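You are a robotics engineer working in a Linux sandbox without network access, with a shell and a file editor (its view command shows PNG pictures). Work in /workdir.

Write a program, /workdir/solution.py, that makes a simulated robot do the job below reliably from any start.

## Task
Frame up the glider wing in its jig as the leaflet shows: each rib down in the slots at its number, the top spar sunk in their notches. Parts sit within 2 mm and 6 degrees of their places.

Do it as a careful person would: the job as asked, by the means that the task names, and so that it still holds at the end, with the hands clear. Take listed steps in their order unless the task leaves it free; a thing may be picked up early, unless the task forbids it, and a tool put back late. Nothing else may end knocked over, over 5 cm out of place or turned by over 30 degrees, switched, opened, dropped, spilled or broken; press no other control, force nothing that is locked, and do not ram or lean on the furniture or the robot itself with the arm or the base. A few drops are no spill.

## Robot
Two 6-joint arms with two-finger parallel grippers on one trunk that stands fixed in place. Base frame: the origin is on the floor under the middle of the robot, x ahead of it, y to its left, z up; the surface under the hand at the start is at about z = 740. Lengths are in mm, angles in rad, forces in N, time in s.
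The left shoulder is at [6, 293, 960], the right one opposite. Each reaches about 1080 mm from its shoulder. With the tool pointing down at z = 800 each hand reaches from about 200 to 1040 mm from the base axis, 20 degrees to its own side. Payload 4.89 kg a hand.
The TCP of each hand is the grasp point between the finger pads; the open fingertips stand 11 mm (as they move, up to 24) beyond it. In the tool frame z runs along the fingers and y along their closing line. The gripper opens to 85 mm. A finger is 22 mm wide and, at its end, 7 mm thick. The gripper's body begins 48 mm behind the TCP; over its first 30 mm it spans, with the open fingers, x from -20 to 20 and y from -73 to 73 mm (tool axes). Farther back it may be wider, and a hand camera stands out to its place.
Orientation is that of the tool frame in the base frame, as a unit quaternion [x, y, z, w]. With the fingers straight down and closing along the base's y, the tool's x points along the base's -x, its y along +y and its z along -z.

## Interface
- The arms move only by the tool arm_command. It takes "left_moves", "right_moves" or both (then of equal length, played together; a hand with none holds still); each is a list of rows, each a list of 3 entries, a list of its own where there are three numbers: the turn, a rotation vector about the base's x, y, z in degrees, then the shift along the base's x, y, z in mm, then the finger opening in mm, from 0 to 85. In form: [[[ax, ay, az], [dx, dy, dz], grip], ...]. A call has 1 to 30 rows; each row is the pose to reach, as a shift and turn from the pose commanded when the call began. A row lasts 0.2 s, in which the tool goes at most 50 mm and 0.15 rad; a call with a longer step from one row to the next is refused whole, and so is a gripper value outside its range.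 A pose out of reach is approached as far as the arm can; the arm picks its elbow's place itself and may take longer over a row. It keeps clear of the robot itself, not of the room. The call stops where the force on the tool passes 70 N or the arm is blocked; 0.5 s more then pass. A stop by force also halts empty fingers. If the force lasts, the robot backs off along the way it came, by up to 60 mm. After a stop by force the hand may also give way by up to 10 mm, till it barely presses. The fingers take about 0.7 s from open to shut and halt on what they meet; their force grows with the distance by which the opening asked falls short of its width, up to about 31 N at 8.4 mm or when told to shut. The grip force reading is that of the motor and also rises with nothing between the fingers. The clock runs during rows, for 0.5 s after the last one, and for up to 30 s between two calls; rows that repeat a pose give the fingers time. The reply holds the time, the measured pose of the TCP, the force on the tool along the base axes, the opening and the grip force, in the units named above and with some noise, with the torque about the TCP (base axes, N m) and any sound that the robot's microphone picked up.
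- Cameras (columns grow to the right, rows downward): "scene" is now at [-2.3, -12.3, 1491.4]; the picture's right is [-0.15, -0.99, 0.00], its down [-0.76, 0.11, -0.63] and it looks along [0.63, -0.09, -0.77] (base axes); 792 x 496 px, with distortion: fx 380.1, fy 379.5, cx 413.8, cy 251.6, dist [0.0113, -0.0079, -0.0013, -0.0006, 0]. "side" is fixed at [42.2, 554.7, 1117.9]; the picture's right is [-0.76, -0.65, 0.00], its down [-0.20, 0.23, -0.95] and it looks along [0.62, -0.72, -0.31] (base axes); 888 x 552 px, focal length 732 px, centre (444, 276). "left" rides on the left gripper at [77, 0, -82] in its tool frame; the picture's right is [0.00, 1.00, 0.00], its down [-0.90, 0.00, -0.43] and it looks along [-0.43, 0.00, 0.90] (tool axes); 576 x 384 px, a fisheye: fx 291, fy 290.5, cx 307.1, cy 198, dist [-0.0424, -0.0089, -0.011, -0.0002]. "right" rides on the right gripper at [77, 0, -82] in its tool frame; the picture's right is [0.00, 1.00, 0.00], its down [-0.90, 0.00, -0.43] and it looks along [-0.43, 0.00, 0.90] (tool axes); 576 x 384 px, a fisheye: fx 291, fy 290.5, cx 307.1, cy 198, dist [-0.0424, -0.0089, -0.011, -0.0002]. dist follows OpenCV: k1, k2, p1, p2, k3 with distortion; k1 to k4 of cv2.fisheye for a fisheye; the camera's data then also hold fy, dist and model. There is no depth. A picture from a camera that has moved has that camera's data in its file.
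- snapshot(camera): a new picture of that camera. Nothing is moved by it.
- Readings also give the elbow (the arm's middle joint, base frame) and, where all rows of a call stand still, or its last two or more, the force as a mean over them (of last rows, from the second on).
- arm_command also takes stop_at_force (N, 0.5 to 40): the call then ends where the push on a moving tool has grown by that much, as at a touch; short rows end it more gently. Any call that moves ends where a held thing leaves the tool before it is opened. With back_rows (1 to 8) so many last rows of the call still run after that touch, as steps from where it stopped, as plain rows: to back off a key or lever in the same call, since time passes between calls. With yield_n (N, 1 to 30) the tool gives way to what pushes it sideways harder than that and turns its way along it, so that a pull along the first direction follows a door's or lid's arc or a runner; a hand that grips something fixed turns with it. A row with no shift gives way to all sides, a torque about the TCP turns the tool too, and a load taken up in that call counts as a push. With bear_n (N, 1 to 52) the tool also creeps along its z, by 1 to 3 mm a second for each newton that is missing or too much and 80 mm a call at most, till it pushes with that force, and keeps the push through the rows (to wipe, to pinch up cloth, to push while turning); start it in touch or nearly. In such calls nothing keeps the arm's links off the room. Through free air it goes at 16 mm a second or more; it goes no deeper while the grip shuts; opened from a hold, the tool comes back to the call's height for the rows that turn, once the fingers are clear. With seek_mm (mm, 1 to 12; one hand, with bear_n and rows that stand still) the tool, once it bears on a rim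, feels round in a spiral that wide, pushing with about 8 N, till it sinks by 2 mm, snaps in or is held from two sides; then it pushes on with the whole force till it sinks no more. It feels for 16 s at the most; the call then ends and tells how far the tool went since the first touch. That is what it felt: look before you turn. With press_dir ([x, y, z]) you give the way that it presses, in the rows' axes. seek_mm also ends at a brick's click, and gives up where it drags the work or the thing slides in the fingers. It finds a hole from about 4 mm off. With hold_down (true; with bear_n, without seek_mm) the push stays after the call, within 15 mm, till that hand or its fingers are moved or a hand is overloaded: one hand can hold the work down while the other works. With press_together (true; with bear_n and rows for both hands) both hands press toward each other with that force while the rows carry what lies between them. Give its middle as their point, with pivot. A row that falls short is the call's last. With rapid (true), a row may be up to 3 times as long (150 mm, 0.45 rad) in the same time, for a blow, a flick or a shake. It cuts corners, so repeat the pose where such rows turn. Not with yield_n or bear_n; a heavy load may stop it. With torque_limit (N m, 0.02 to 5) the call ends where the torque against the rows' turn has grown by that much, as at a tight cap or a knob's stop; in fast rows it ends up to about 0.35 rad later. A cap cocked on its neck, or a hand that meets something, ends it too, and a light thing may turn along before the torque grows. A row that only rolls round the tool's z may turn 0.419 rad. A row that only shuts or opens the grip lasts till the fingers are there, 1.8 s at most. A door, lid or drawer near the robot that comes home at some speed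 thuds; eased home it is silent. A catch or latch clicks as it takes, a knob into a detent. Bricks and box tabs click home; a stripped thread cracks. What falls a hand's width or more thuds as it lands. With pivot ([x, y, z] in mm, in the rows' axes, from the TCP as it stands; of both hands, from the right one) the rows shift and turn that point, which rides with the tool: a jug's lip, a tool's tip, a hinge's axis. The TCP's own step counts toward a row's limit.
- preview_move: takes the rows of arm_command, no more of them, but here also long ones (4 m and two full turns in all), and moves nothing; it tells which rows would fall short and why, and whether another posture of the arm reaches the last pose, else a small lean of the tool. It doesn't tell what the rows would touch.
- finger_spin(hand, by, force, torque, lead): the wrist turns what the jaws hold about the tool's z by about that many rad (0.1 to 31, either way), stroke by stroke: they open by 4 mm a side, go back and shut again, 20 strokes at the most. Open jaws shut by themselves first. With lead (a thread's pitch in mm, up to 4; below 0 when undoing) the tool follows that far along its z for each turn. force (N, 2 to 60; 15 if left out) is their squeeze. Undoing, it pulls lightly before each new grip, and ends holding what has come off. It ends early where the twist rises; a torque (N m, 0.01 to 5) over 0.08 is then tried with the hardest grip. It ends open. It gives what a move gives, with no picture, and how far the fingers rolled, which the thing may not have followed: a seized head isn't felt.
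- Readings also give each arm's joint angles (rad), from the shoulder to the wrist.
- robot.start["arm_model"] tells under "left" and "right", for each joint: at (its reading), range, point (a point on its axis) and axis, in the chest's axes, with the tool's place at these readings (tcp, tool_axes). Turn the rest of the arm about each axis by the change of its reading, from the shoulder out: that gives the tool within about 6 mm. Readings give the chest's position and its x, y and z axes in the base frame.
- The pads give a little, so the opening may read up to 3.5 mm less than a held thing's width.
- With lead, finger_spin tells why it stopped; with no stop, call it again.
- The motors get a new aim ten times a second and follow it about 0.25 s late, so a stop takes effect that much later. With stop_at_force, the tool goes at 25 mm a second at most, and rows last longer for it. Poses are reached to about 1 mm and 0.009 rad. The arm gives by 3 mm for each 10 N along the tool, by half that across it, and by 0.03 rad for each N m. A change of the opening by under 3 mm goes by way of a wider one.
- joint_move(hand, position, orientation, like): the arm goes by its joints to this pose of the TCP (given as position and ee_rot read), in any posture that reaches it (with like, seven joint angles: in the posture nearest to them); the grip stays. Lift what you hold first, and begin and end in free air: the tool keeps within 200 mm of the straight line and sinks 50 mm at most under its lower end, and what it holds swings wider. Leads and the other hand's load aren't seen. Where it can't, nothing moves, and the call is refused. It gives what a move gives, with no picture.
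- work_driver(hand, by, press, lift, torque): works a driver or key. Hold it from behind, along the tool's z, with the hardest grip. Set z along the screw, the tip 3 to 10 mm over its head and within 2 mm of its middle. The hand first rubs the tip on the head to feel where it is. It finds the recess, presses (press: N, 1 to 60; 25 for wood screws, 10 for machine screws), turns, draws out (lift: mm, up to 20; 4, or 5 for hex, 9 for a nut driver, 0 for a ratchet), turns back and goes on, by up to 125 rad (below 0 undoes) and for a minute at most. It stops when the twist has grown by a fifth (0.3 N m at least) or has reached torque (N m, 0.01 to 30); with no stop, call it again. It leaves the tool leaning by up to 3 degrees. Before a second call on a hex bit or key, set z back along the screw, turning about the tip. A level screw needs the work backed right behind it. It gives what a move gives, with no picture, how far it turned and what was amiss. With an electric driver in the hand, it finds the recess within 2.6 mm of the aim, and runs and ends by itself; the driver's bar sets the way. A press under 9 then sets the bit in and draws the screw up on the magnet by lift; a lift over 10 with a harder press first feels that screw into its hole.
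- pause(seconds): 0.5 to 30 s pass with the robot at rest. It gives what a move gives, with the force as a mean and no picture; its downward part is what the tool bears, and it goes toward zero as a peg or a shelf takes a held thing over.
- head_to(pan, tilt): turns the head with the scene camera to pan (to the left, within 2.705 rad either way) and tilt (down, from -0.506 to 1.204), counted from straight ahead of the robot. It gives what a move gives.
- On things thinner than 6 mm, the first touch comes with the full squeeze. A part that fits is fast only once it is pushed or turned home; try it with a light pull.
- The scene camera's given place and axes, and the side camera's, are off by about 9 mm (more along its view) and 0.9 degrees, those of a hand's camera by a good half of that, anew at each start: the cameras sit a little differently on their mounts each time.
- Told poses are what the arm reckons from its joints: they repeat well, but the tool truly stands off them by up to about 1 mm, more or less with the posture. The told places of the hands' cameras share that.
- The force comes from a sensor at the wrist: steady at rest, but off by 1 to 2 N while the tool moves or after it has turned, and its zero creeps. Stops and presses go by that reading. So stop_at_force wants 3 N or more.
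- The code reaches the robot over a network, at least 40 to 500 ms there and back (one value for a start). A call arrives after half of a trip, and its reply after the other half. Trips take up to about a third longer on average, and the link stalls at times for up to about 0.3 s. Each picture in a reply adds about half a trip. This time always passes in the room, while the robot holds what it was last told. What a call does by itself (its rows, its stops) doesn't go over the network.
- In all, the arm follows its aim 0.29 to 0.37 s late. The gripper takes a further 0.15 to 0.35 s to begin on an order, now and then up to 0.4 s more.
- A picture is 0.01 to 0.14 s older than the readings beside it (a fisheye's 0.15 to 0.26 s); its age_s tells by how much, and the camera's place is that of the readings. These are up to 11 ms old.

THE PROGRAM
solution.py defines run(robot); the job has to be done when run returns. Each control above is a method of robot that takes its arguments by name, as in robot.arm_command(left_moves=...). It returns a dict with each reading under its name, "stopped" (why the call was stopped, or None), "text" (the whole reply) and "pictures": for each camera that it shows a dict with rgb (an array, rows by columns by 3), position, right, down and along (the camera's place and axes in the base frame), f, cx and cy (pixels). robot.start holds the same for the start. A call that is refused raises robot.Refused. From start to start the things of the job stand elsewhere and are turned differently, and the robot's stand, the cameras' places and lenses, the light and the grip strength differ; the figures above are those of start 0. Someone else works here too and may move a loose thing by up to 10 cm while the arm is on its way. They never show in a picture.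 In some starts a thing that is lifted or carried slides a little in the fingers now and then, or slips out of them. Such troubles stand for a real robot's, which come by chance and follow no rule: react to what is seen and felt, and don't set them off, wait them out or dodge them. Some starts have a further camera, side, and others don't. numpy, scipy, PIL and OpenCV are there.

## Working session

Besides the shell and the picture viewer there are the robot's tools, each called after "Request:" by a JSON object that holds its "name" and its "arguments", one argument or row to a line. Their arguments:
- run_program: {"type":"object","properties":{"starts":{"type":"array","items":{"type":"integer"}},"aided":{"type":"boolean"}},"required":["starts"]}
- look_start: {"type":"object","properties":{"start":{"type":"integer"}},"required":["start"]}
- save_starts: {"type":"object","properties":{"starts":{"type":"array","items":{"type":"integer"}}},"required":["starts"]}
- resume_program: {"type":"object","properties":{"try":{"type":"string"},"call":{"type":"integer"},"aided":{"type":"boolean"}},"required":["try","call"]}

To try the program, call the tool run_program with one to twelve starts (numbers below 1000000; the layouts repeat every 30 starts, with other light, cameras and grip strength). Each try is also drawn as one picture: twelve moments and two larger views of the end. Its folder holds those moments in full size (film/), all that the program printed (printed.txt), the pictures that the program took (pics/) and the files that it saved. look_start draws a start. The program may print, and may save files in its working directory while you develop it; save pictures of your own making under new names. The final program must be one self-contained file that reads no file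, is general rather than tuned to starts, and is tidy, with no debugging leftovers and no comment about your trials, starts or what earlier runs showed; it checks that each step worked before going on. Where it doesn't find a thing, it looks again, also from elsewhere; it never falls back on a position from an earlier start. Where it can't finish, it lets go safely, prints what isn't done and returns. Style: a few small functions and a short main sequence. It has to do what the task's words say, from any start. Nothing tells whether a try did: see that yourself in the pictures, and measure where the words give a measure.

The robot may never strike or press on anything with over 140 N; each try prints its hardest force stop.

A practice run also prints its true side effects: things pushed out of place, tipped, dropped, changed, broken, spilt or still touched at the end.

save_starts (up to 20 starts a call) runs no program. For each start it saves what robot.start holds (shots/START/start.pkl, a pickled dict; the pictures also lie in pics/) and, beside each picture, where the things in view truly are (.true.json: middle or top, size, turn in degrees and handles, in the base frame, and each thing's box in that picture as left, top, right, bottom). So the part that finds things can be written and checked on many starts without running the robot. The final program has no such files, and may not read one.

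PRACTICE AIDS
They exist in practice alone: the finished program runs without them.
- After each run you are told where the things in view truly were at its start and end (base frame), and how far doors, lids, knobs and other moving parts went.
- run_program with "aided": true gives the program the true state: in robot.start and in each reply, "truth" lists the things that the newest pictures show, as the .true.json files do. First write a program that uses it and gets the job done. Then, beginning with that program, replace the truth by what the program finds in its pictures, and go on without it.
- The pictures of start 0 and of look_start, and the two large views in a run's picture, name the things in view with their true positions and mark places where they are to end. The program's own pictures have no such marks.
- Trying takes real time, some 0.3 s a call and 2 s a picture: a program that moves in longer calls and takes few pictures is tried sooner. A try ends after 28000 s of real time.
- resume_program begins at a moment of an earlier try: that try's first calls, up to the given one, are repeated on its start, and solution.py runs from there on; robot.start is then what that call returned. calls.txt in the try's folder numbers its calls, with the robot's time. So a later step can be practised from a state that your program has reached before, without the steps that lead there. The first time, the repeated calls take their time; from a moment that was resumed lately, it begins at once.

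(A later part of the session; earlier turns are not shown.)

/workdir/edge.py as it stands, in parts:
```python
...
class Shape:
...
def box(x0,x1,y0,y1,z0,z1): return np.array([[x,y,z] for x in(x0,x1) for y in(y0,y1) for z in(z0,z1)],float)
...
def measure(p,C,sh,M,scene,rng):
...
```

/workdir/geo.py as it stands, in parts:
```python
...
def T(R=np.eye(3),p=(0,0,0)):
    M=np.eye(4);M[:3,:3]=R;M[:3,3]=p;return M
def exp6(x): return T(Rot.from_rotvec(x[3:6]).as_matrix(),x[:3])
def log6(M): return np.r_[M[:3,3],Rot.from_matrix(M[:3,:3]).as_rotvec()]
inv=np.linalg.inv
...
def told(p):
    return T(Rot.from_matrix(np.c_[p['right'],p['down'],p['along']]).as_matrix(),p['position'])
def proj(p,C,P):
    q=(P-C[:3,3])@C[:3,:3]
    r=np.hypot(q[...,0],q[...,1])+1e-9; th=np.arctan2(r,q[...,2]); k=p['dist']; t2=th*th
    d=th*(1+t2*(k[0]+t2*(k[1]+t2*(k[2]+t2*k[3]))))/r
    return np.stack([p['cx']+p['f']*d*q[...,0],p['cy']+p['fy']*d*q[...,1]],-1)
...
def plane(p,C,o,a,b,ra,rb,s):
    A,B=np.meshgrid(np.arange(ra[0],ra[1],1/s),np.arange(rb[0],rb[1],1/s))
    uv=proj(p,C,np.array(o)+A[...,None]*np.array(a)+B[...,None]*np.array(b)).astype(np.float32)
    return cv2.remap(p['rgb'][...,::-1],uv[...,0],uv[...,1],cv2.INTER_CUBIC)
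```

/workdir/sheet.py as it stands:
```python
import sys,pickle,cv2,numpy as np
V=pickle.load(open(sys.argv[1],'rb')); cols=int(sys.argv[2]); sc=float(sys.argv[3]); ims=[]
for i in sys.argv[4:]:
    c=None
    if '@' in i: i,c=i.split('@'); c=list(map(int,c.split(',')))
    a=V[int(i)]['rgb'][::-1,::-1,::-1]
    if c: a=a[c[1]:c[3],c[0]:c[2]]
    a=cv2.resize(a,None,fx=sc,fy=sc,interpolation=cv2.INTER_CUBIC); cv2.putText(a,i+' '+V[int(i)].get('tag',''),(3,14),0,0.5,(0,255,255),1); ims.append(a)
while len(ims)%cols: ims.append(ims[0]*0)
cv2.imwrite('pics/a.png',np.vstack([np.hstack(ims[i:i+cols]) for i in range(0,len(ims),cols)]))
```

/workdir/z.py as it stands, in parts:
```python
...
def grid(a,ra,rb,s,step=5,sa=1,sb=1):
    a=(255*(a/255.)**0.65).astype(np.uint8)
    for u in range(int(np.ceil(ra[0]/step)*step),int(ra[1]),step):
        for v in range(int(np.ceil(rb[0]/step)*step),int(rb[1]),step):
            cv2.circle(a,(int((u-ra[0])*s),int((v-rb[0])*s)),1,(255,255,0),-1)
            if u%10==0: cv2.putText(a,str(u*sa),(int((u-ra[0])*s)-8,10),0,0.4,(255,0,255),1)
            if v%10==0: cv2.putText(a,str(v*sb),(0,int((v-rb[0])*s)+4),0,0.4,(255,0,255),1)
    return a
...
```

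View /workdir/pics/a.png

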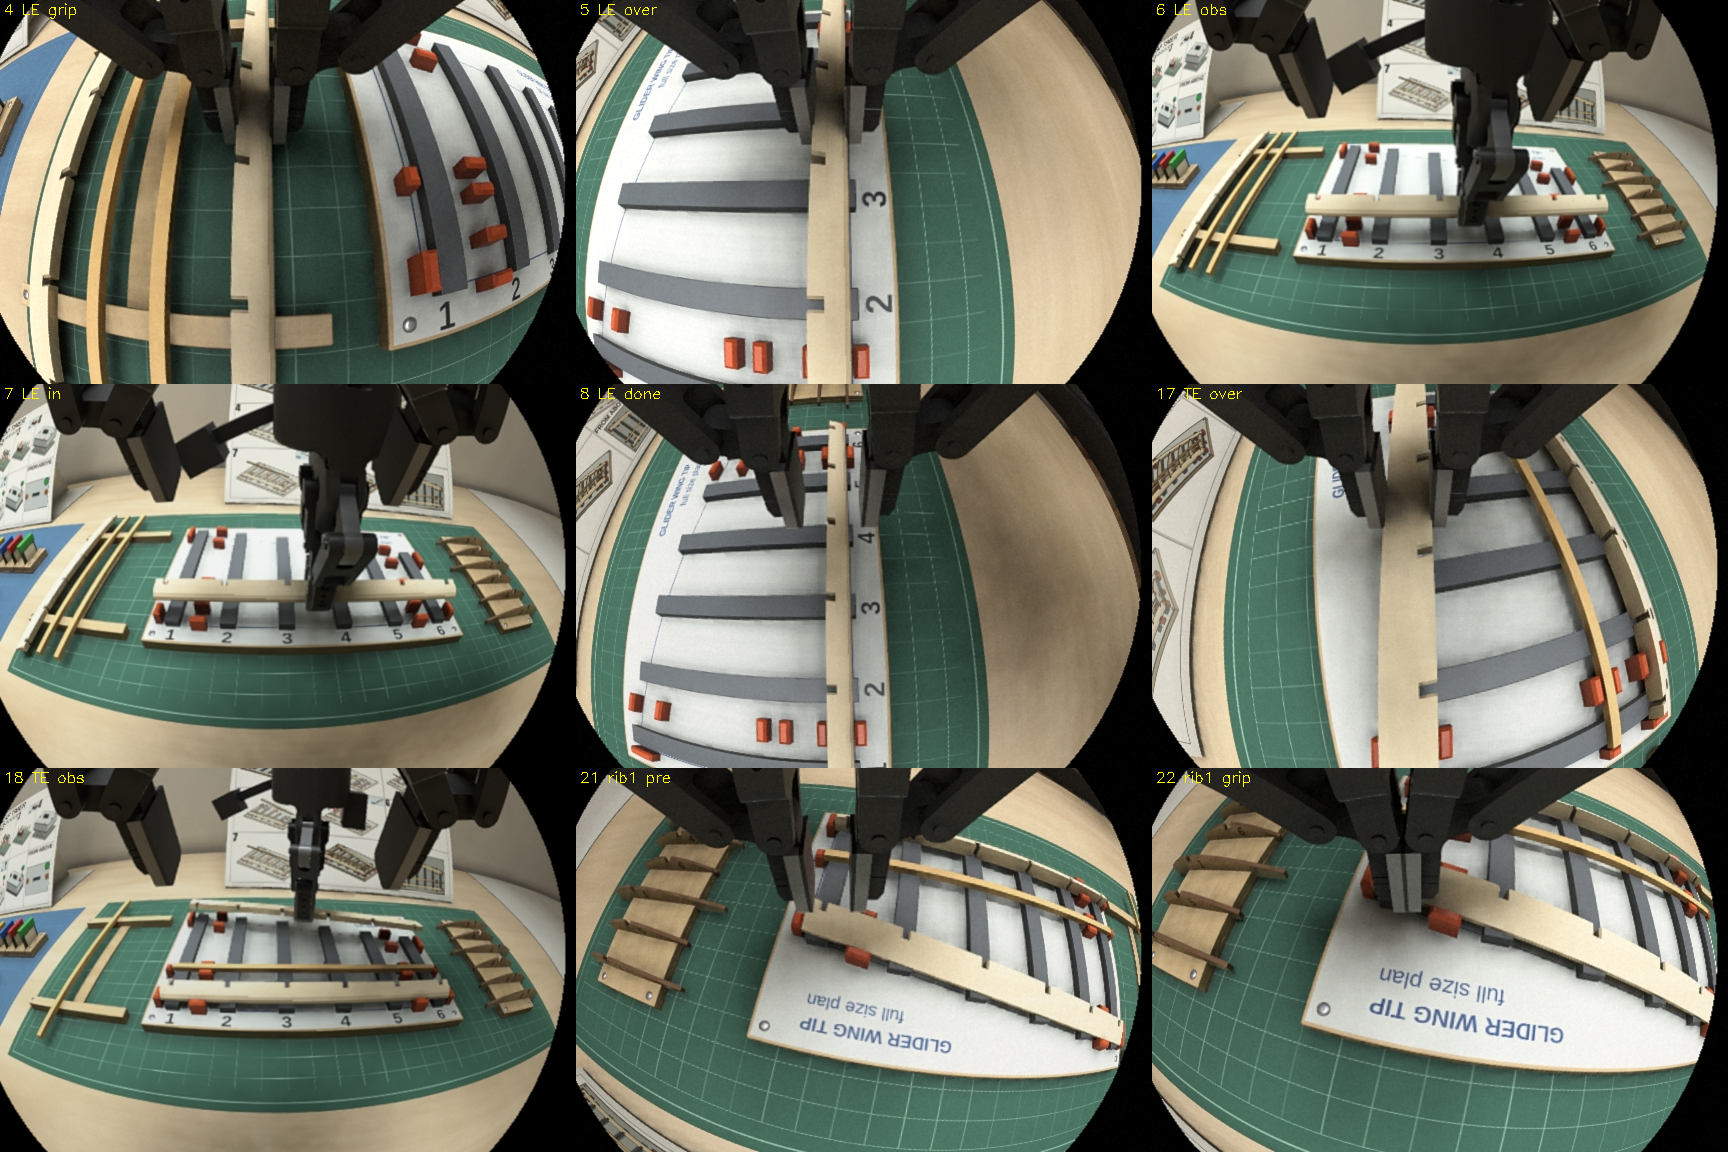

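```bash
cd /workdir; cat > mdl.py <<'E'
from edge import *
import edge
edge.GAM=1.6
np.set_printoptions(suppress=True,precision=2,linewidth=150)
I=np.eye(4)
def block(x,y,hx,hy,z,a=0):
    v=np.r_[box(-hx,hx,-hy,hy,-8,z-1.5),box(1.5-hx,hx-1.5,1.5-hy,hy-1.5,z,z)[::2]]
    return('red',v@Rot.from_euler('z',a,degrees=True).as_matrix().T+[x,y,0])
def jig():
    S=[('paper',box(-64.5,128.3,-151.5,151.5,-20,-8))]
    for k in np.arange(6)-2.5: S.append(('shim',box(-47,88.5+9*k,50*k-7,50*k+7,-8,0)))
    for s in(-1,1):
        S+=[block(x,100*s,3,7,z,a) for x,z,a in[(-47.5,7,0),(-27.5,7,0),(-6.5,5,0),(6.5,5,0),(62+18*s,5,-10.2),(88.9+18*s,5,-10.2)]]
        S+=[block(x,138.75*s,w,3.25,z) for x,w,z in[(-37.5,7.5,7),(0,4,5),(75.5+24.7*s,11,5)]]
    return S
JIG=Shape(jig())
def locate(p,C,extra=[],rngs=(12,8,5,3,2,1.5)):
    for rng in rngs:
        i,uv,n=measure(p,C,JIG,I,[(JIG,I)]+extra,rng); k=JIG.k[i]>(0 if rng<3 else -1); i,uv,n=i[k],uv[k],n[k]
        r=least_squares(lambda x:((proj(p,C@exp6(x),JIG.P[i])-uv)*n).sum(1),np.zeros(6),loss='cauchy',f_scale=rng/5,x_scale='jac'); C=C@exp6(r.x)
    return C,len(i),np.median(abs(r.fun))
E
cat > r.py <<'E'
from mdl import *
from z import grid
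V=pickle.load(open('runs/006_start4/views.pkl','rb'))
J=T(p=[595,-89,760]);EL=exp6(np.load('EL2.npy'))
C,n,m=locate(V[0],inv(J)@told(V[0]));ER=inv(told(V[0]))@J@C
Cs={}
for i,p in enumerate(V):
    if p['tag']=='cal' or 'obs' in p['tag'] or 'over' in p['tag']:
        C,n,m=locate(p,inv(J)@told(p)@(EL if p['side']=='left' else ER),rngs=(5,3,2,1.5)); Cs[i]=C
        print(i,p['tag'],n,round(m,2),log6(inv(told(p))@J@C)*[1,1,1,57.3,57.3,57.3])
pickle.dump((Cs,ER),open('Cs6.pkl','wb'))
ims=[]
for k,i in((1,30),(2,36),(3,42),(5,54)):
    ra,rb=(-95,45),(-48,-14)
    ims.append(grid(plane(V[i],Cs[i],[0,125-50*k+1.2,0],[-1,0,0],[0,0,-1],ra,rb,9),ra,rb,9,5,-1,-1))
cv2.imwrite('pics/b.png',np.vstack(ims))
print(V[30]['reply']['text'])
E
python3 r.py;  python3 sheet.py runs/006_start4/views.pkl 3 1 27 28 29 30 32 54
```

```text
0 cal 1085 0.17 [-3.01 -0.16  3.01  0.39 -0.59  0.56]
1 cal 893 0.17 [-5.27 -1.01  2.52  0.37 -0.36  0.54]
2 cal 949 0.18 [-2.92 -1.3   2.5   0.32 -0.42  0.65]
5 LE over 572 0.21 [-3.34 -2.13  2.51  0.19 -0.38  0.66]
6 LE obs 798 0.22 [ 3.6  -5.86  2.61 -0.1   0.25 -0.63]
11 S1 over 571 0.22 [-3.11 -1.81  2.32  0.22 -0.41  0.65]
12 S1 obs 823 0.23 [ 4.22 -6.3   2.93 -0.23  0.18 -0.62]
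17 TE over 520 0.23 [-3.18 -2.27  2.51  0.16 -0.44  0.58]
18 TE obs 791 0.25 [ 3.92 -5.9   2.84 -0.13  0.24 -0.58]
23 rib1 over 691 0.21 [-4.3  -0.31  3.08  0.48 -0.45  0.6 ]
24 rib1 obs 682 0.28 [ 3.53 -7.15  3.63 -0.52  0.26 -0.53]
29 rib2 over 702 0.25 [-4.02 -0.19  3.05  0.54 -0.51  0.57]
30 rib2 obs 748 0.29 [ 3.93 -5.67  2.43 -0.27  0.16 -0.71]
35 rib3 over 729 0.24 [-3.78 -0.18  3.27  0.49 -0.5   0.58]
36 rib3 obs 808 0.3 [ 4.46 -5.53  2.36 -0.22  0.09 -0.79]
41 rib4 over 696 0.25 [-3.99 -0.44  2.96  0.41 -0.44  0.58]
42 rib4 obs 848 0.25 [ 3.58 -5.51  2.04 -0.22  0.16 -0.63]
47 rib5 over 692 0.26 [-4.44 -0.61  3.13  0.34 -0.33  0.62]
48 rib5 obs 733 0.3 [ 3.56 -5.38  2.13 -0.18  0.16 -0.72]
53 rib6 over 547 0.28 [-3.95 -0.67  3.03  0.29 -0.43  0.55]
54 rib6 obs 458 0.28 [ 2.45 -5.81  2.01 -0.26  0.39 -0.5 ]
59 S2 over 479 0.23 [-2.73 -1.27  2.39  0.4  -0.59  0.54]
60 S2 obs 626 0.27 [ 4.43 -5.42  2.8  -0.12  0.16 -0.64]
taken
```

View /workdir/pics/a.png

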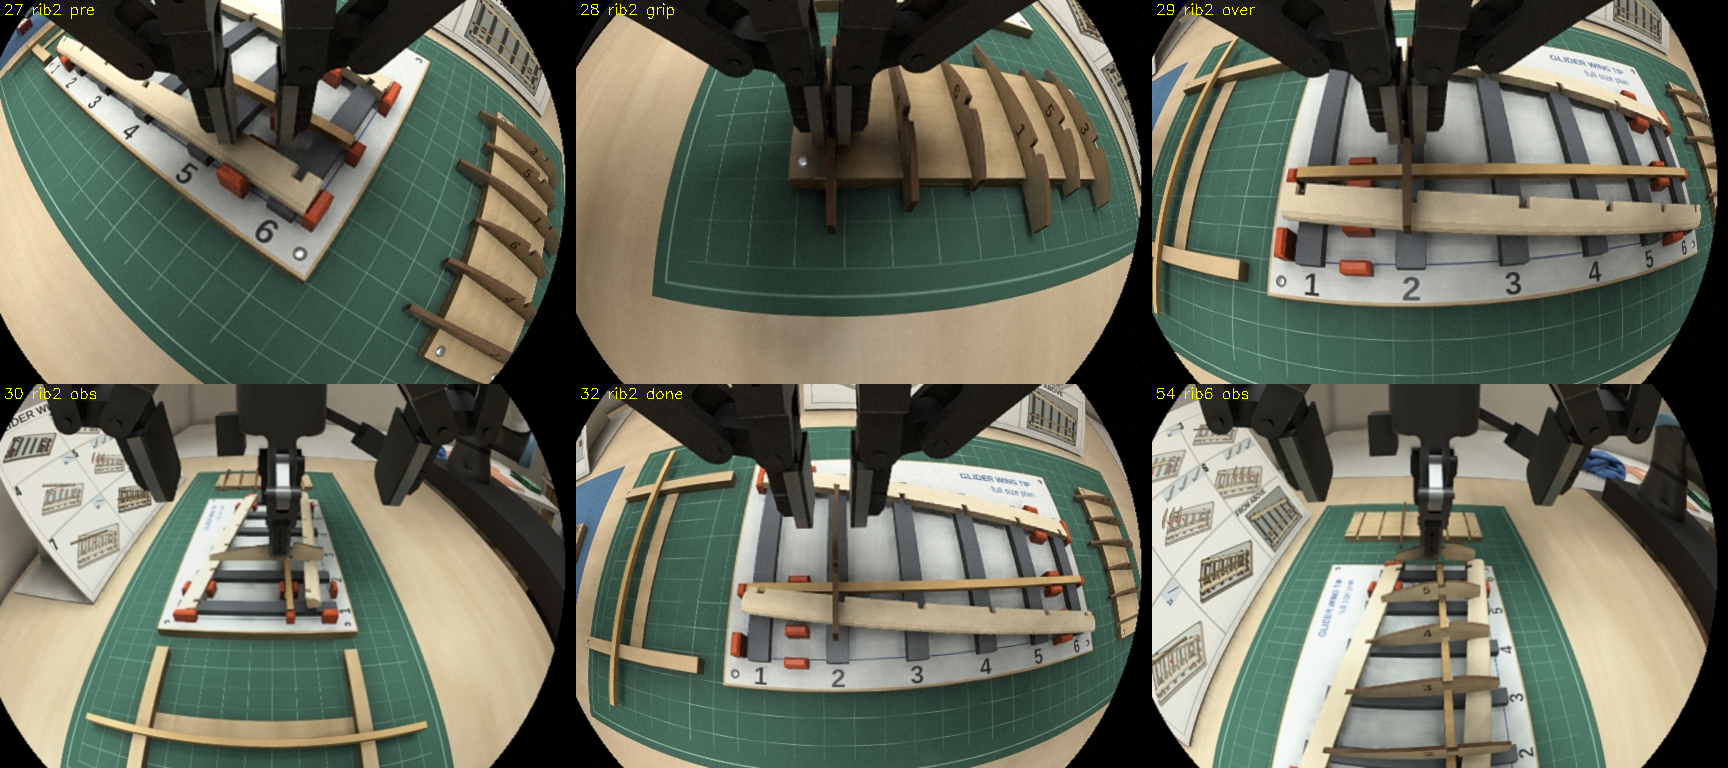

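View /workdir/pics/b.png

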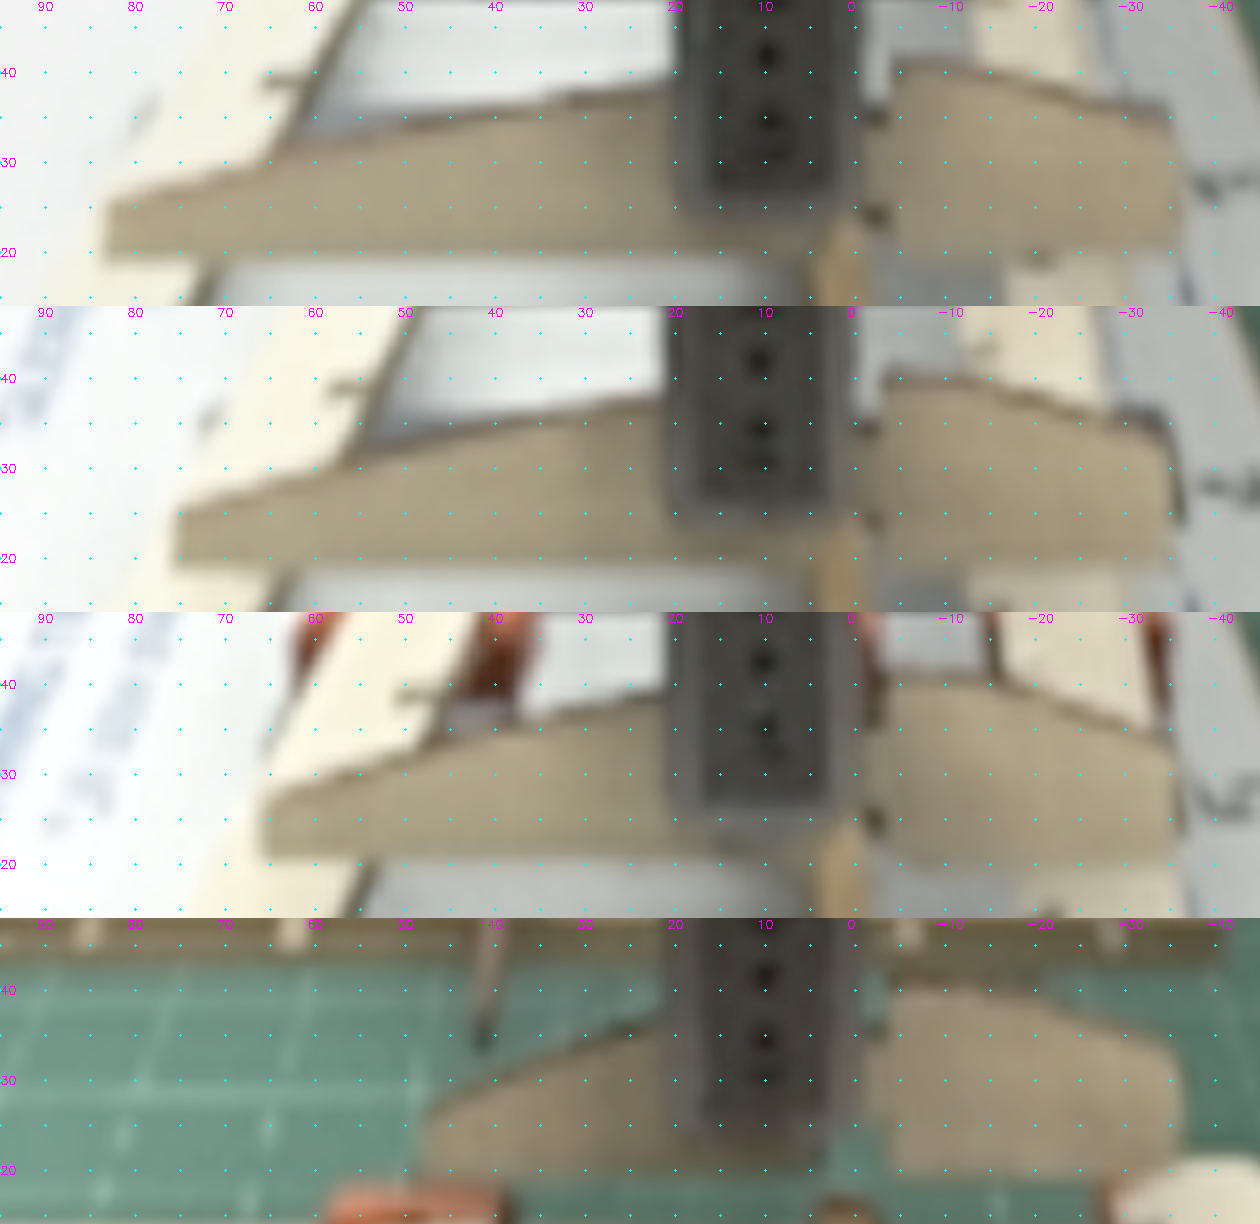

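```bash
cd /workdir; mkdir -p src; cat > src/a_geom.py <<'E'
"""Frame up the glider wing: leading edge, bottom spar, trailing edge, ribs 1 to 6, top spar.

The right hand does the work; the left hand's camera watches each part over the jig.
Things are located by fitting the edges of solid models to the hands' pictures.
Poses are 4 x 4 matrices, lengths are in mm and angles in degrees.
"""
import cv2
import numpy as np
from numpy.linalg import inv, norm
from scipy import ndimage
from scipy.optimize import least_squares
from scipy.spatial import ConvexHull
from scipy.spatial.transform import Rotation

TABLE_Z = 740.0


class Trouble(Exception):
    """A step did not work."""


# ---------------------------------------------------------------- poses

def shift(x=0.0, y=0.0, z=0.0):
    pose = np.eye(4)
    pose[:3, 3] = x, y, z
    return pose


def turn(x=0.0, y=0.0, z=0.0):
    pose = np.eye(4)
    pose[:3, :3] = cv2.Rodrigues(np.radians([x, y, z]))[0]
    return pose


def from_vector(vector):
    return shift(*vector[:3]) @ turn(*vector[3:])


def to_vector(pose):
    return np.r_[pose[:3, 3], Rotation.from_matrix(pose[:3, :3]).as_rotvec(degrees=True)]


def apply(pose, points):
    return np.asarray(points, float) @ pose[:3, :3].T + pose[:3, 3]


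def offset(pose, origin):
    """Shift and turn, in base axes, that lead from origin to pose."""
    return np.r_[pose[:3, 3] - origin[:3, 3], to_vector(pose @ inv(origin))[3:]]


def heading(pose):
    return np.degrees(np.arctan2(pose[1, 0], pose[0, 0]))


def levelled(pose):
    return shift(*pose[:3, 3]) @ turn(z=heading(pose))


def unit(vectors):
    return vectors / (norm(vectors, axis=-1, keepdims=True) + 1e-12)


DOWN = turn(y=180)


E
cat > src/d_arm.py <<'E'
# ---------------------------------------------------------------- arms

def yaw_and_lean(tool):
    """Split the tool's attitude into a turn about the vertical and a lean away from it."""
    axis = np.cross([0, 0, -1], tool[:3, 2])
    lean = unit(axis) * np.degrees(np.arctan2(norm(axis), -tool[2, 2]))
    return (heading(turn(*-lean) @ tool @ DOWN) + 165) % 360 - 165, lean


class Arm:
    def __init__(self, robot, side):
        self.robot, self.side, self.reply = robot, side, robot.start
        self.aim = self.pose
        self.opening = min(85.0, self.width)
        self.mount = inv(self.pose) @ View(robot.start["pictures"][side]).told
        self.mount_error = np.eye(4)

    def read(self, name):
        return np.array(self.reply[f"{self.side}_{name}"], float)

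    @property
    def pose(self):
        attitude = Rotation.from_quat(self.read("ee_rot")).as_rotvec(degrees=True)
        return shift(*self.read("position")) @ turn(*attitude)

    @property
    def width(self):
        return float(self.read("gripper_width"))

    def path(self, goal, step):
        """Poses on the way to the goal; the wrist never turns through its end stop."""
        (yaw0, lean0), (yaw1, lean1) = yaw_and_lean(self.aim), yaw_and_lean(goal)
        start, end = np.r_[self.aim[:3, 3], lean0, yaw0], np.r_[goal[:3, 3], lean1, yaw1]
        way = end - start
        count = int(max(norm(way[:3]) / step, (norm(way[3:6]) + abs(way[6])) / 8)) + 1
        return [from_vector(v[:6]) @ turn(z=v[6]) @ DOWN for v in np.linspace(start, end, count + 1)[1:]]

    def rows(self, poses):
        steps = [offset(pose, self.aim) for pose in poses]
        return {f"{self.side}_moves": [[s[3:].tolist(), s[:3].tolist(), float(self.opening)] for s in steps]}

    def follow(self, poses, **options):
        """Go through the poses; tell whether the last one was reached."""
        for first in range(0, len(poses), 20):
            chunk = poses[first:first + 20]
            self.reply = self.robot.arm_command(**self.rows(chunk), **options)
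            miss = offset(self.pose, chunk[-1])
            if self.reply["stopped"] or norm(miss[:3]) > 4 or norm(miss[3:]) > 2.5:
                self.aim = self.pose
                return False
            self.aim = chunk[-1]
        return True

    def move(self, goal, step=45, **options):
        return self.follow(self.path(goal, step) + [goal], **options)

    def grip(self, opening):
        self.opening = opening
        self.follow([self.aim] * 2)

    def look(self):
        view = View(self.robot.snapshot(camera=self.side)["pictures"][self.side])
        view.pose = view.told @ self.mount_error
        view.hand = gripper_shape(round(self.width)), inv(self.mount @ self.mount_error)
        return view


E
cat > src/b_model.py <<'E'
# ---------------------------------------------------------------- solid models

# Rough colours of faces that look up and of faces that look sideways.
MAT = ((60, 100, 82), (60, 100, 82))
PAPER = ((215, 215, 215), (85, 70, 45))
SHIM = ((105, 108, 115), (42, 42, 44))
RED = ((195, 88, 58), (95, 38, 22))
BALSA = ((215, 198, 165), (115, 102, 78))
SPRUCE = ((205, 168, 110), (110, 85, 48))
PLY = ((190, 162, 122), (80, 64, 42))
RIB = ((110, 75, 52), (115, 92, 64))
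BLACK = ((35, 35, 35), (30, 30, 30))


class Shape:
    """A union of convex solids, each given as (colours, corners), with points along its edges."""

    def __init__(self, solids, spacing=3.0):
        self.solids = solids
        self.corners = np.concatenate([corners for _, corners in solids])
        hulls = [ConvexHull(corners) for _, corners in solids]
        self.planes = [np.unique(hull.equations.round(5) + 0.0, axis=0) for hull in hulls]
        self.bounds = np.c_[np.r_[np.eye(3), -np.eye(3)], np.r_[-self.corners.max(0), self.corners.min(0)]]
        samples = np.array([sample for hull in hulls for sample in edge_samples(hull, spacing)])
        points, tangents, first, second = samples.transpose(1, 0, 2)
        outer, inner = self.distance(points + 0.05 * (first + second)) > 0, False
        for face, other in ((first, second), (second, first)):
            onward = 0.1 * unit(other - face * (face * other).sum(1, keepdims=True))
            outer &= self.distance(points + onward - 0.05 * face) > 0
            inner |= (self.distance(points + 0.1 * face + onward) < 0) & (self.distance(points + 0.1 * face - onward) > 0)
        self.points, self.tangents = points[outer | inner], tangents[outer | inner]

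    def distance(self, points):
        """A lower bound of each point's distance from the shape, negative inside."""
        return np.min([(planes[:, :3] @ points.T + planes[:, 3:]).max(0) for planes in self.planes], axis=0)


def edge_samples(hull, spacing):
    """Yield point, direction and the two faces' normals along the edges of a convex solid."""
    normals = hull.equations[:, :3]
    for a, neighbours in enumerate(hull.neighbors):
        for b in neighbours:
            if a < b and normals[a] @ normals[b] < 0.99999:
                start, end = hull.points[np.intersect1d(hull.simplices[a], hull.simplices[b])]
                length = norm(end - start)
                count = max(round(length / spacing), min(int(length / 1.7), 4))
                for share in np.arange(1, count + 1) / (count + 1):
                    yield start + share * (end - start), (end - start) / length, normals[a], normals[b]


def box(xs, ys, zs):
    return np.array([[x, y, z] for x in xs for y in ys for z in zs], float)


def red_block(x, y, half_x, half_y, top, angle=0.0):
    corners = np.r_[box((-half_x, half_x), (-half_y, half_y), (-8, top - 1.5)),
                    box((1.5 - half_x, half_x - 1.5), (1.5 - half_y, half_y - 1.5), (top,))]
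    return RED, apply(shift(x, y) @ turn(z=angle), corners)


# The jig's frame: origin in the middle of the spar's bed, x to the trailing edge, y to rib 1.
STATIONS = 125.0 - 50.0 * np.arange(6)
TAPER = 0.18
SWEEP = np.degrees(np.arctan(TAPER))
BED_HEIGHT = 20.0


def jig_shape():
    solids = [(PAPER, box((-64.6, 128.4), (-151.5, 151.5), (-BED_HEIGHT, -8)))]
    solids += [(SHIM, box((-47, 88.5 + TAPER * y), (y - 7, y + 7), (-8, 0))) for y in STATIONS]
    for y in (-100, 100):
        solids += [red_block(x, y, 3, 7, top) for x, top in ((-47.5, 7), (-27.5, 7), (-6.5, 5), (6.5, 5))]
        solids += [red_block(x + TAPER * y, y, 3, 7, 5, -SWEEP) for x in (62, 88.9)]
        solids += [red_block(x, 1.3875 * y, half, 3.25, top)
                   for x, half, top in ((-37.5, 7.5, 7), (0, 4, 5), (75.5 + 0.247 * y, 11, 5))]
    return Shape(solids)


def fingertip(opening):
    """How far the fingertips stand beyond the TCP."""
    return np.sqrt(57.15 ** 2 - (opening / 2 - 4.9) ** 2) - 32.7


@cache
def gripper_shape(opening):
    half, tip = opening / 2, fingertip(opening)
    linkage = [(half + 1, tip - 37), (half + 13, tip - 37), (half + 31, tip - 47), (69, -72), (69, -92), (6, -80)]
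    finger = [box((-11, 11), (half, half + 7.5), (tip - 38, tip)),
              np.r_[box((-8, 8), (half + 7, half + 9), (tip - 5,)), box((-8, 8), (half + 7, half + 14), (tip - 38,))],
              np.array([[x, y, z] for x in (-19.5, 19.5) for y, z in linkage])]
    body = [box((-40, 40), (-42, 42), (-240, -64)), box((40, 105), (-20, 20), (-135, -92))]
    return Shape([(BLACK, corners) for corners in finger + [c * [1, -1, 1] for c in finger] + body], spacing=5)


JIG = jig_shape()


E
sed -i 's/^import cv2$/from functools import cache\n\nimport cv2/' src/a_geom.py
cat > src/c_see.py <<'E'
# ---------------------------------------------------------------- pictures

class View:
    """A picture with its camera."""

    def __init__(self, picture):
        self.rgb = np.asarray(picture["rgb"], np.float32)
        self.focal = np.array([picture["f"], picture.get("fy", picture["f"])])
        self.centre = np.array([picture["cx"], picture["cy"]])
        self.fisheye = picture.get("model") == "fisheye"
        self.dist = np.asarray(picture.get("dist", np.zeros(4)))[:4 if self.fisheye else 2]
        self.told = shift(*picture["position"])
        self.told[:3, :3] = Rotation.from_matrix(np.c_[picture["right"], picture["down"], picture["along"]]).as_matrix()
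        self.pose = self.told
        self.hand = None

    @property
    def eye(self):
        return self.pose[:3, 3]

    def stretch(self, radius):
        return np.polyval(np.r_[self.dist[::-1], 1], np.minimum(radius, 1.25) ** 2)

    def project(self, points):
        local = (points - self.eye) @ self.pose[:3, :3]
        across = np.hypot(local[..., 0], local[..., 1]) + 1e-9
        angle = np.arctan2(across, local[..., 2])
        radius = angle if self.fisheye else np.tan(np.minimum(angle, 1.4))
        return self.centre + self.focal * local[..., :2] * (radius * self.stretch(radius) / across)[..., None]

    def covers(self, pixels):
        inside = ((pixels > 4) & (pixels < np.array(self.rgb.shape[1::-1]) - 5)).all(-1)
        return inside & (norm(pixels - self.centre, axis=-1) < self.focal[0] * (0.96 if self.fisheye else 2))


class Plan:
    """A grid on a level plane, on which pictures are laid out and outlines are searched."""

    def __init__(self, centre, half_x, half_y, cell):
        self.cell = cell
        x, y = np.meshgrid(np.arange(-half_x, half_x, cell), np.arange(-half_y, half_y, cell))
        self.points = np.dstack([x, y, 0 * x]) + np.asarray(centre, float)

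    def image(self, view):
        pixels = view.project(self.points).astype(np.float32)
        return cv2.remap(view.rgb, pixels, None, cv2.INTER_LINEAR) * view.covers(pixels)[..., None]

    def kernel(self, outlines, angle, rim):
        """Mean over the turned outlines less the mean over a rim around them."""
        flat = [apply(turn(z=angle), corners)[:, :2] / self.cell for corners in outlines]
        reach = max(1, round(rim / self.cell))
        half = np.abs(np.concatenate(flat)).max(0).astype(int) + reach + 2
        inner = np.zeros(2 * half[::-1] + 1, np.float32)
        for corners in flat:
            cv2.fillConvexPoly(inner, cv2.convexHull(np.int32((corners + half) * 16)), 1, shift=4)
        outer = cv2.dilate(inner, cv2.getStructuringElement(cv2.MORPH_ELLIPSE, (2 * reach + 1,) * 2)) - inner
        return inner / inner.sum() - outer / outer.sum()

    def search(self, likeness, outlines, angles, count=1, rim=4):
        """The best (score, pose) of outlines on a map of how much each cell looks like the thing."""
        found = []
        for angle in angles:
            score = cv2.filter2D(np.float32(likeness), -1, self.kernel(outlines, angle, rim), borderType=cv2.BORDER_CONSTANT)
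            for _ in range(count):
                _, top, _, cell = cv2.minMaxLoc(score)
                found.append((top, shift(*self.points[cell[::-1]]) @ turn(z=angle)))
                cv2.ellipse(score, (cell, (200 / self.cell, 14 / self.cell), angle), -1, -1)
        return sorted(found, key=lambda match: -match[0])


def redness(rgb):
    return np.clip(np.log((rgb[..., 0] + 10) / (rgb[..., 1] + 10)) - 0.2, 0, 0.4) / 0.4


def spot_jig(view, plan, angles):
    """Score and rough pose of the jig, from the pattern of its red blocks."""
    blocks = [corners for colours, corners in JIG.solids if colours is RED]
    return plan.search(redness(plan.image(view)), blocks, angles, rim=8)[0]


E
cat > src/z_dev.py <<'E'


# ---- development recorder
import pickle as _pk, time as _tm, traceback as _tb
_run = run
class _Rec:
    def __init__(s, robot):
        s._r = robot; s.start = robot.start; s.Refused = robot.Refused; s.log = [('start', {}, robot.start)]; s.truth = {}
    def __getattr__(s, name):
        def call(**kw):
            r = getattr(s._r, name)(**kw); s.log.append((name, kw, r))
            extra = [l for l in r['text'].split('\n') if l and l != 'taken' and not l.startswith(('t:', 'left_', 'right_', 'left joints', 'right joints', 'chest', 'head'))]
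            if extra and name != 'preview_move': print(f'  [{len(s.log)-1}]', ' | '.join(extra)[:230])
            return r
        return call
def run(robot):
    global REC
    REC = _Rec(robot); t = _tm.process_time()
    try: _run(REC)
    except Exception: print(_tb.format_exc())
    _pk.dump(REC.log, open('log.pkl', 'wb'))
    print('cpu', round(_tm.process_time() - t), 'calls', len(REC.log), 'pics', sum(l[0] == 'snapshot' for l in REC.log))
E
cat src/[a-d]_*.py > lib.py; cat > t1.py <<'E'
from lib import *
import pickle,time
for s in range(30):
    st=pickle.load(open(f'shots/{s}/start.pkl','rb')); t=time.time()
    sc,p=spot_jig(View(st['pictures']['scene']),Plan((650,0,760),450,750,3),range(0,360,3))
    class R: start=st
    print(s,round(sc,2),p[:3,3],round(heading(p)),round(time.time()-t,1),to_vector(Arm(R,'right').mount).round(1),st['pictures']['right']['cx'])
E
python3 t1.py
```

```text
0 0.41 [578. -96. 760.] 0 0.7 [ 76.6  -1.1 -82.9 -19.9 -19.9  88.5] 307.1
1 0.5 [ 629. -126.  760.] 0 0.7 [ 76.7  -0.8 -82.4 -20.1 -19.9  88.3] 307.1
2 0.3 [590. -84. 760.] 0 0.7 [ 76.4   0.3 -82.9 -20.  -20.   88.3] 307.1
3 0.43 [ 578. -102.  760.] 0 0.7 [ 76.3  -0.1 -83.  -20.1 -20.   88.4] 307.1
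4 0.46 [587. -84. 760.] 0 0.7 [ 77.1   0.4 -82.6 -20.  -20.   88.4] 307.1
5 0.34 [ 581. -132.  760.] 0 0.7 [ 76.5   0.1 -82.6 -20.  -19.9  88.3] 307.1
6 0.4 [599. -87. 760.] 0 0.7 [ 77.8  -0.2 -82.  -20.  -20.   88.4] 307.1
7 0.52 [ 587. -105.  760.] 0 0.7 [ 76.6  -0.2 -82.4 -20.  -20.   88.3] 307.1
8 0.38 [620. -87. 760.] 0 0.7 [ 76.1  -0.3 -83.2 -20.1 -19.9  88.3] 307.1
9 0.51 [593. -99. 760.] 0 0.7 [ 77.3   0.4 -82.6 -20.  -19.9  88.3] 307.1
10 0.4 [587. -90. 760.] 0 0.7 [ 77.3   0.2 -82.6 -20.1 -20.1  88.3] 307.1
11 0.51 [ 590. -135.  760.] 0 0.7 [ 77.   -1.  -82.9 -19.9 -20.   88.4] 307.1
12 0.26 [ 659. -135.  760.] 0 0.7 [ 77.4   0.4 -82.8 -19.8 -19.9  88.4] 307.1
13 0.45 [653. -96. 760.] 0 0.7 [ 76.2   0.3 -82.8 -20.  -20.   88.3] 307.1
14 0.5 [596. -93. 760.] 0 0.7 [ 77.1  -0.3 -82.5 -19.9 -20.   88.3] 307.1
15 0.36 [599. -93. 760.] 0 0.7 [ 77.9   0.1 -82.8 -20.  -19.9  88.3] 307.1
16 0.51 [593. -90. 760.] 0 0.7 [ 76.5   0.7 -82.9 -20.  -20.   88.3] 307.1
17 0.29 [653. -66. 760.] 0 0.7 [ 76.3  -0.6 -82.3 -20.  -20.1  88.4] 307.1
18 0.18 [590. -90. 760.] 0 0.7 [ 77.7  -0.2 -82.8 -20.  -20.1  88.4] 307.1
19 0.37 [599. -93. 760.] 0 0.7 [ 77.7   0.  -82.7 -20.  -20.   88.4] 307.1
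20 0.43 [608. -90. 760.] 0 0.7 [ 77.7   0.5 -82.6 -19.9 -19.9  88.4] 307.1
21 0.32 [ 674. -123.  760.] 0 0.7 [ 77.7  -0.4 -82.7 -20.1 -20.   88.4] 307.1
22 0.21 [ 575. -105.  760.] 0 0.7 [ 76.8  -0.4 -82.3 -20.  -20.   88.4] 307.1
23 0.48 [ 704. -141.  760.] 0 0.7 [ 76.6   0.6 -82.8 -20.  -19.9  88.4] 307.1
24 0.4 [ 635. -141.  760.] 0 0.7 [ 77.8   0.3 -82.6 -19.8 -20.   88.4] 307.1
25 0.3 [593. -90. 760.] 0 0.8 [ 77.    0.9 -82.7 -20.1 -20.1  88.3] 307.1
26 0.56 [593. -90. 760.] 0 0.7 [ 77.   -0.8 -82.5 -20.1 -20.   88.5] 307.1
27 0.46 [620. -90. 760.] 0 0.7 [ 77.    0.5 -83.  -20.  -20.   88.3] 307.1
28 0.54 [593. -93. 760.] 0 0.7 [ 76.9  -0.4 -82.4 -20.  -20.1  88.4] 307.1
29 0.21 [575. -87. 760.] 0 0.7 [ 76.2  -0.3 -82.9 -20.1 -20.   88.3] 307.1
```

```bash
cd /workdir; cat > exp.py <<'E'
def above(point, yaw, lean=0.0):
    return shift(*point) @ turn(z=yaw) @ turn(y=lean) @ DOWN
def eye_at(arm, point, yaw, lean):
    return above(point, yaw, lean) @ shift(*-arm.mount[:3, 3])
def run(robot):
    L, A = Arm(robot, 'left'), Arm(robot, 'right')
    L.move(above((330, 400, 1020), -45, -25))
    sc, J = spot_jig(View(robot.snapshot(camera='scene')['pictures']['scene']), Plan((650,0,760),450,750,3), range(0,360,3))
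    J = shift(*J[:3,3])
    for pose in [eye_at(A, apply(J,(30,-240,300)), 90, 20), eye_at(A, apply(J,(30,-40,300)), 90, 20),
                 above(apply(J,(30,0,130)), 90), above(apply(J,(30,0,130)), 0), above(apply(J,(30,0,130)), -90),
                 eye_at(A, apply(J,(30,40,300)), -90, 20), eye_at(A, apply(J,(0,240,300)), -90, 20), eye_at(A, apply(J,(-100,0,300)), 0, 20)]:
        if not A.move(pose): print('short', to_vector(pose).round())
        A.look()
E
cat src/[a-d]_*.py exp.py src/z_dev.py > solution.py
```

```text
(no output)
```

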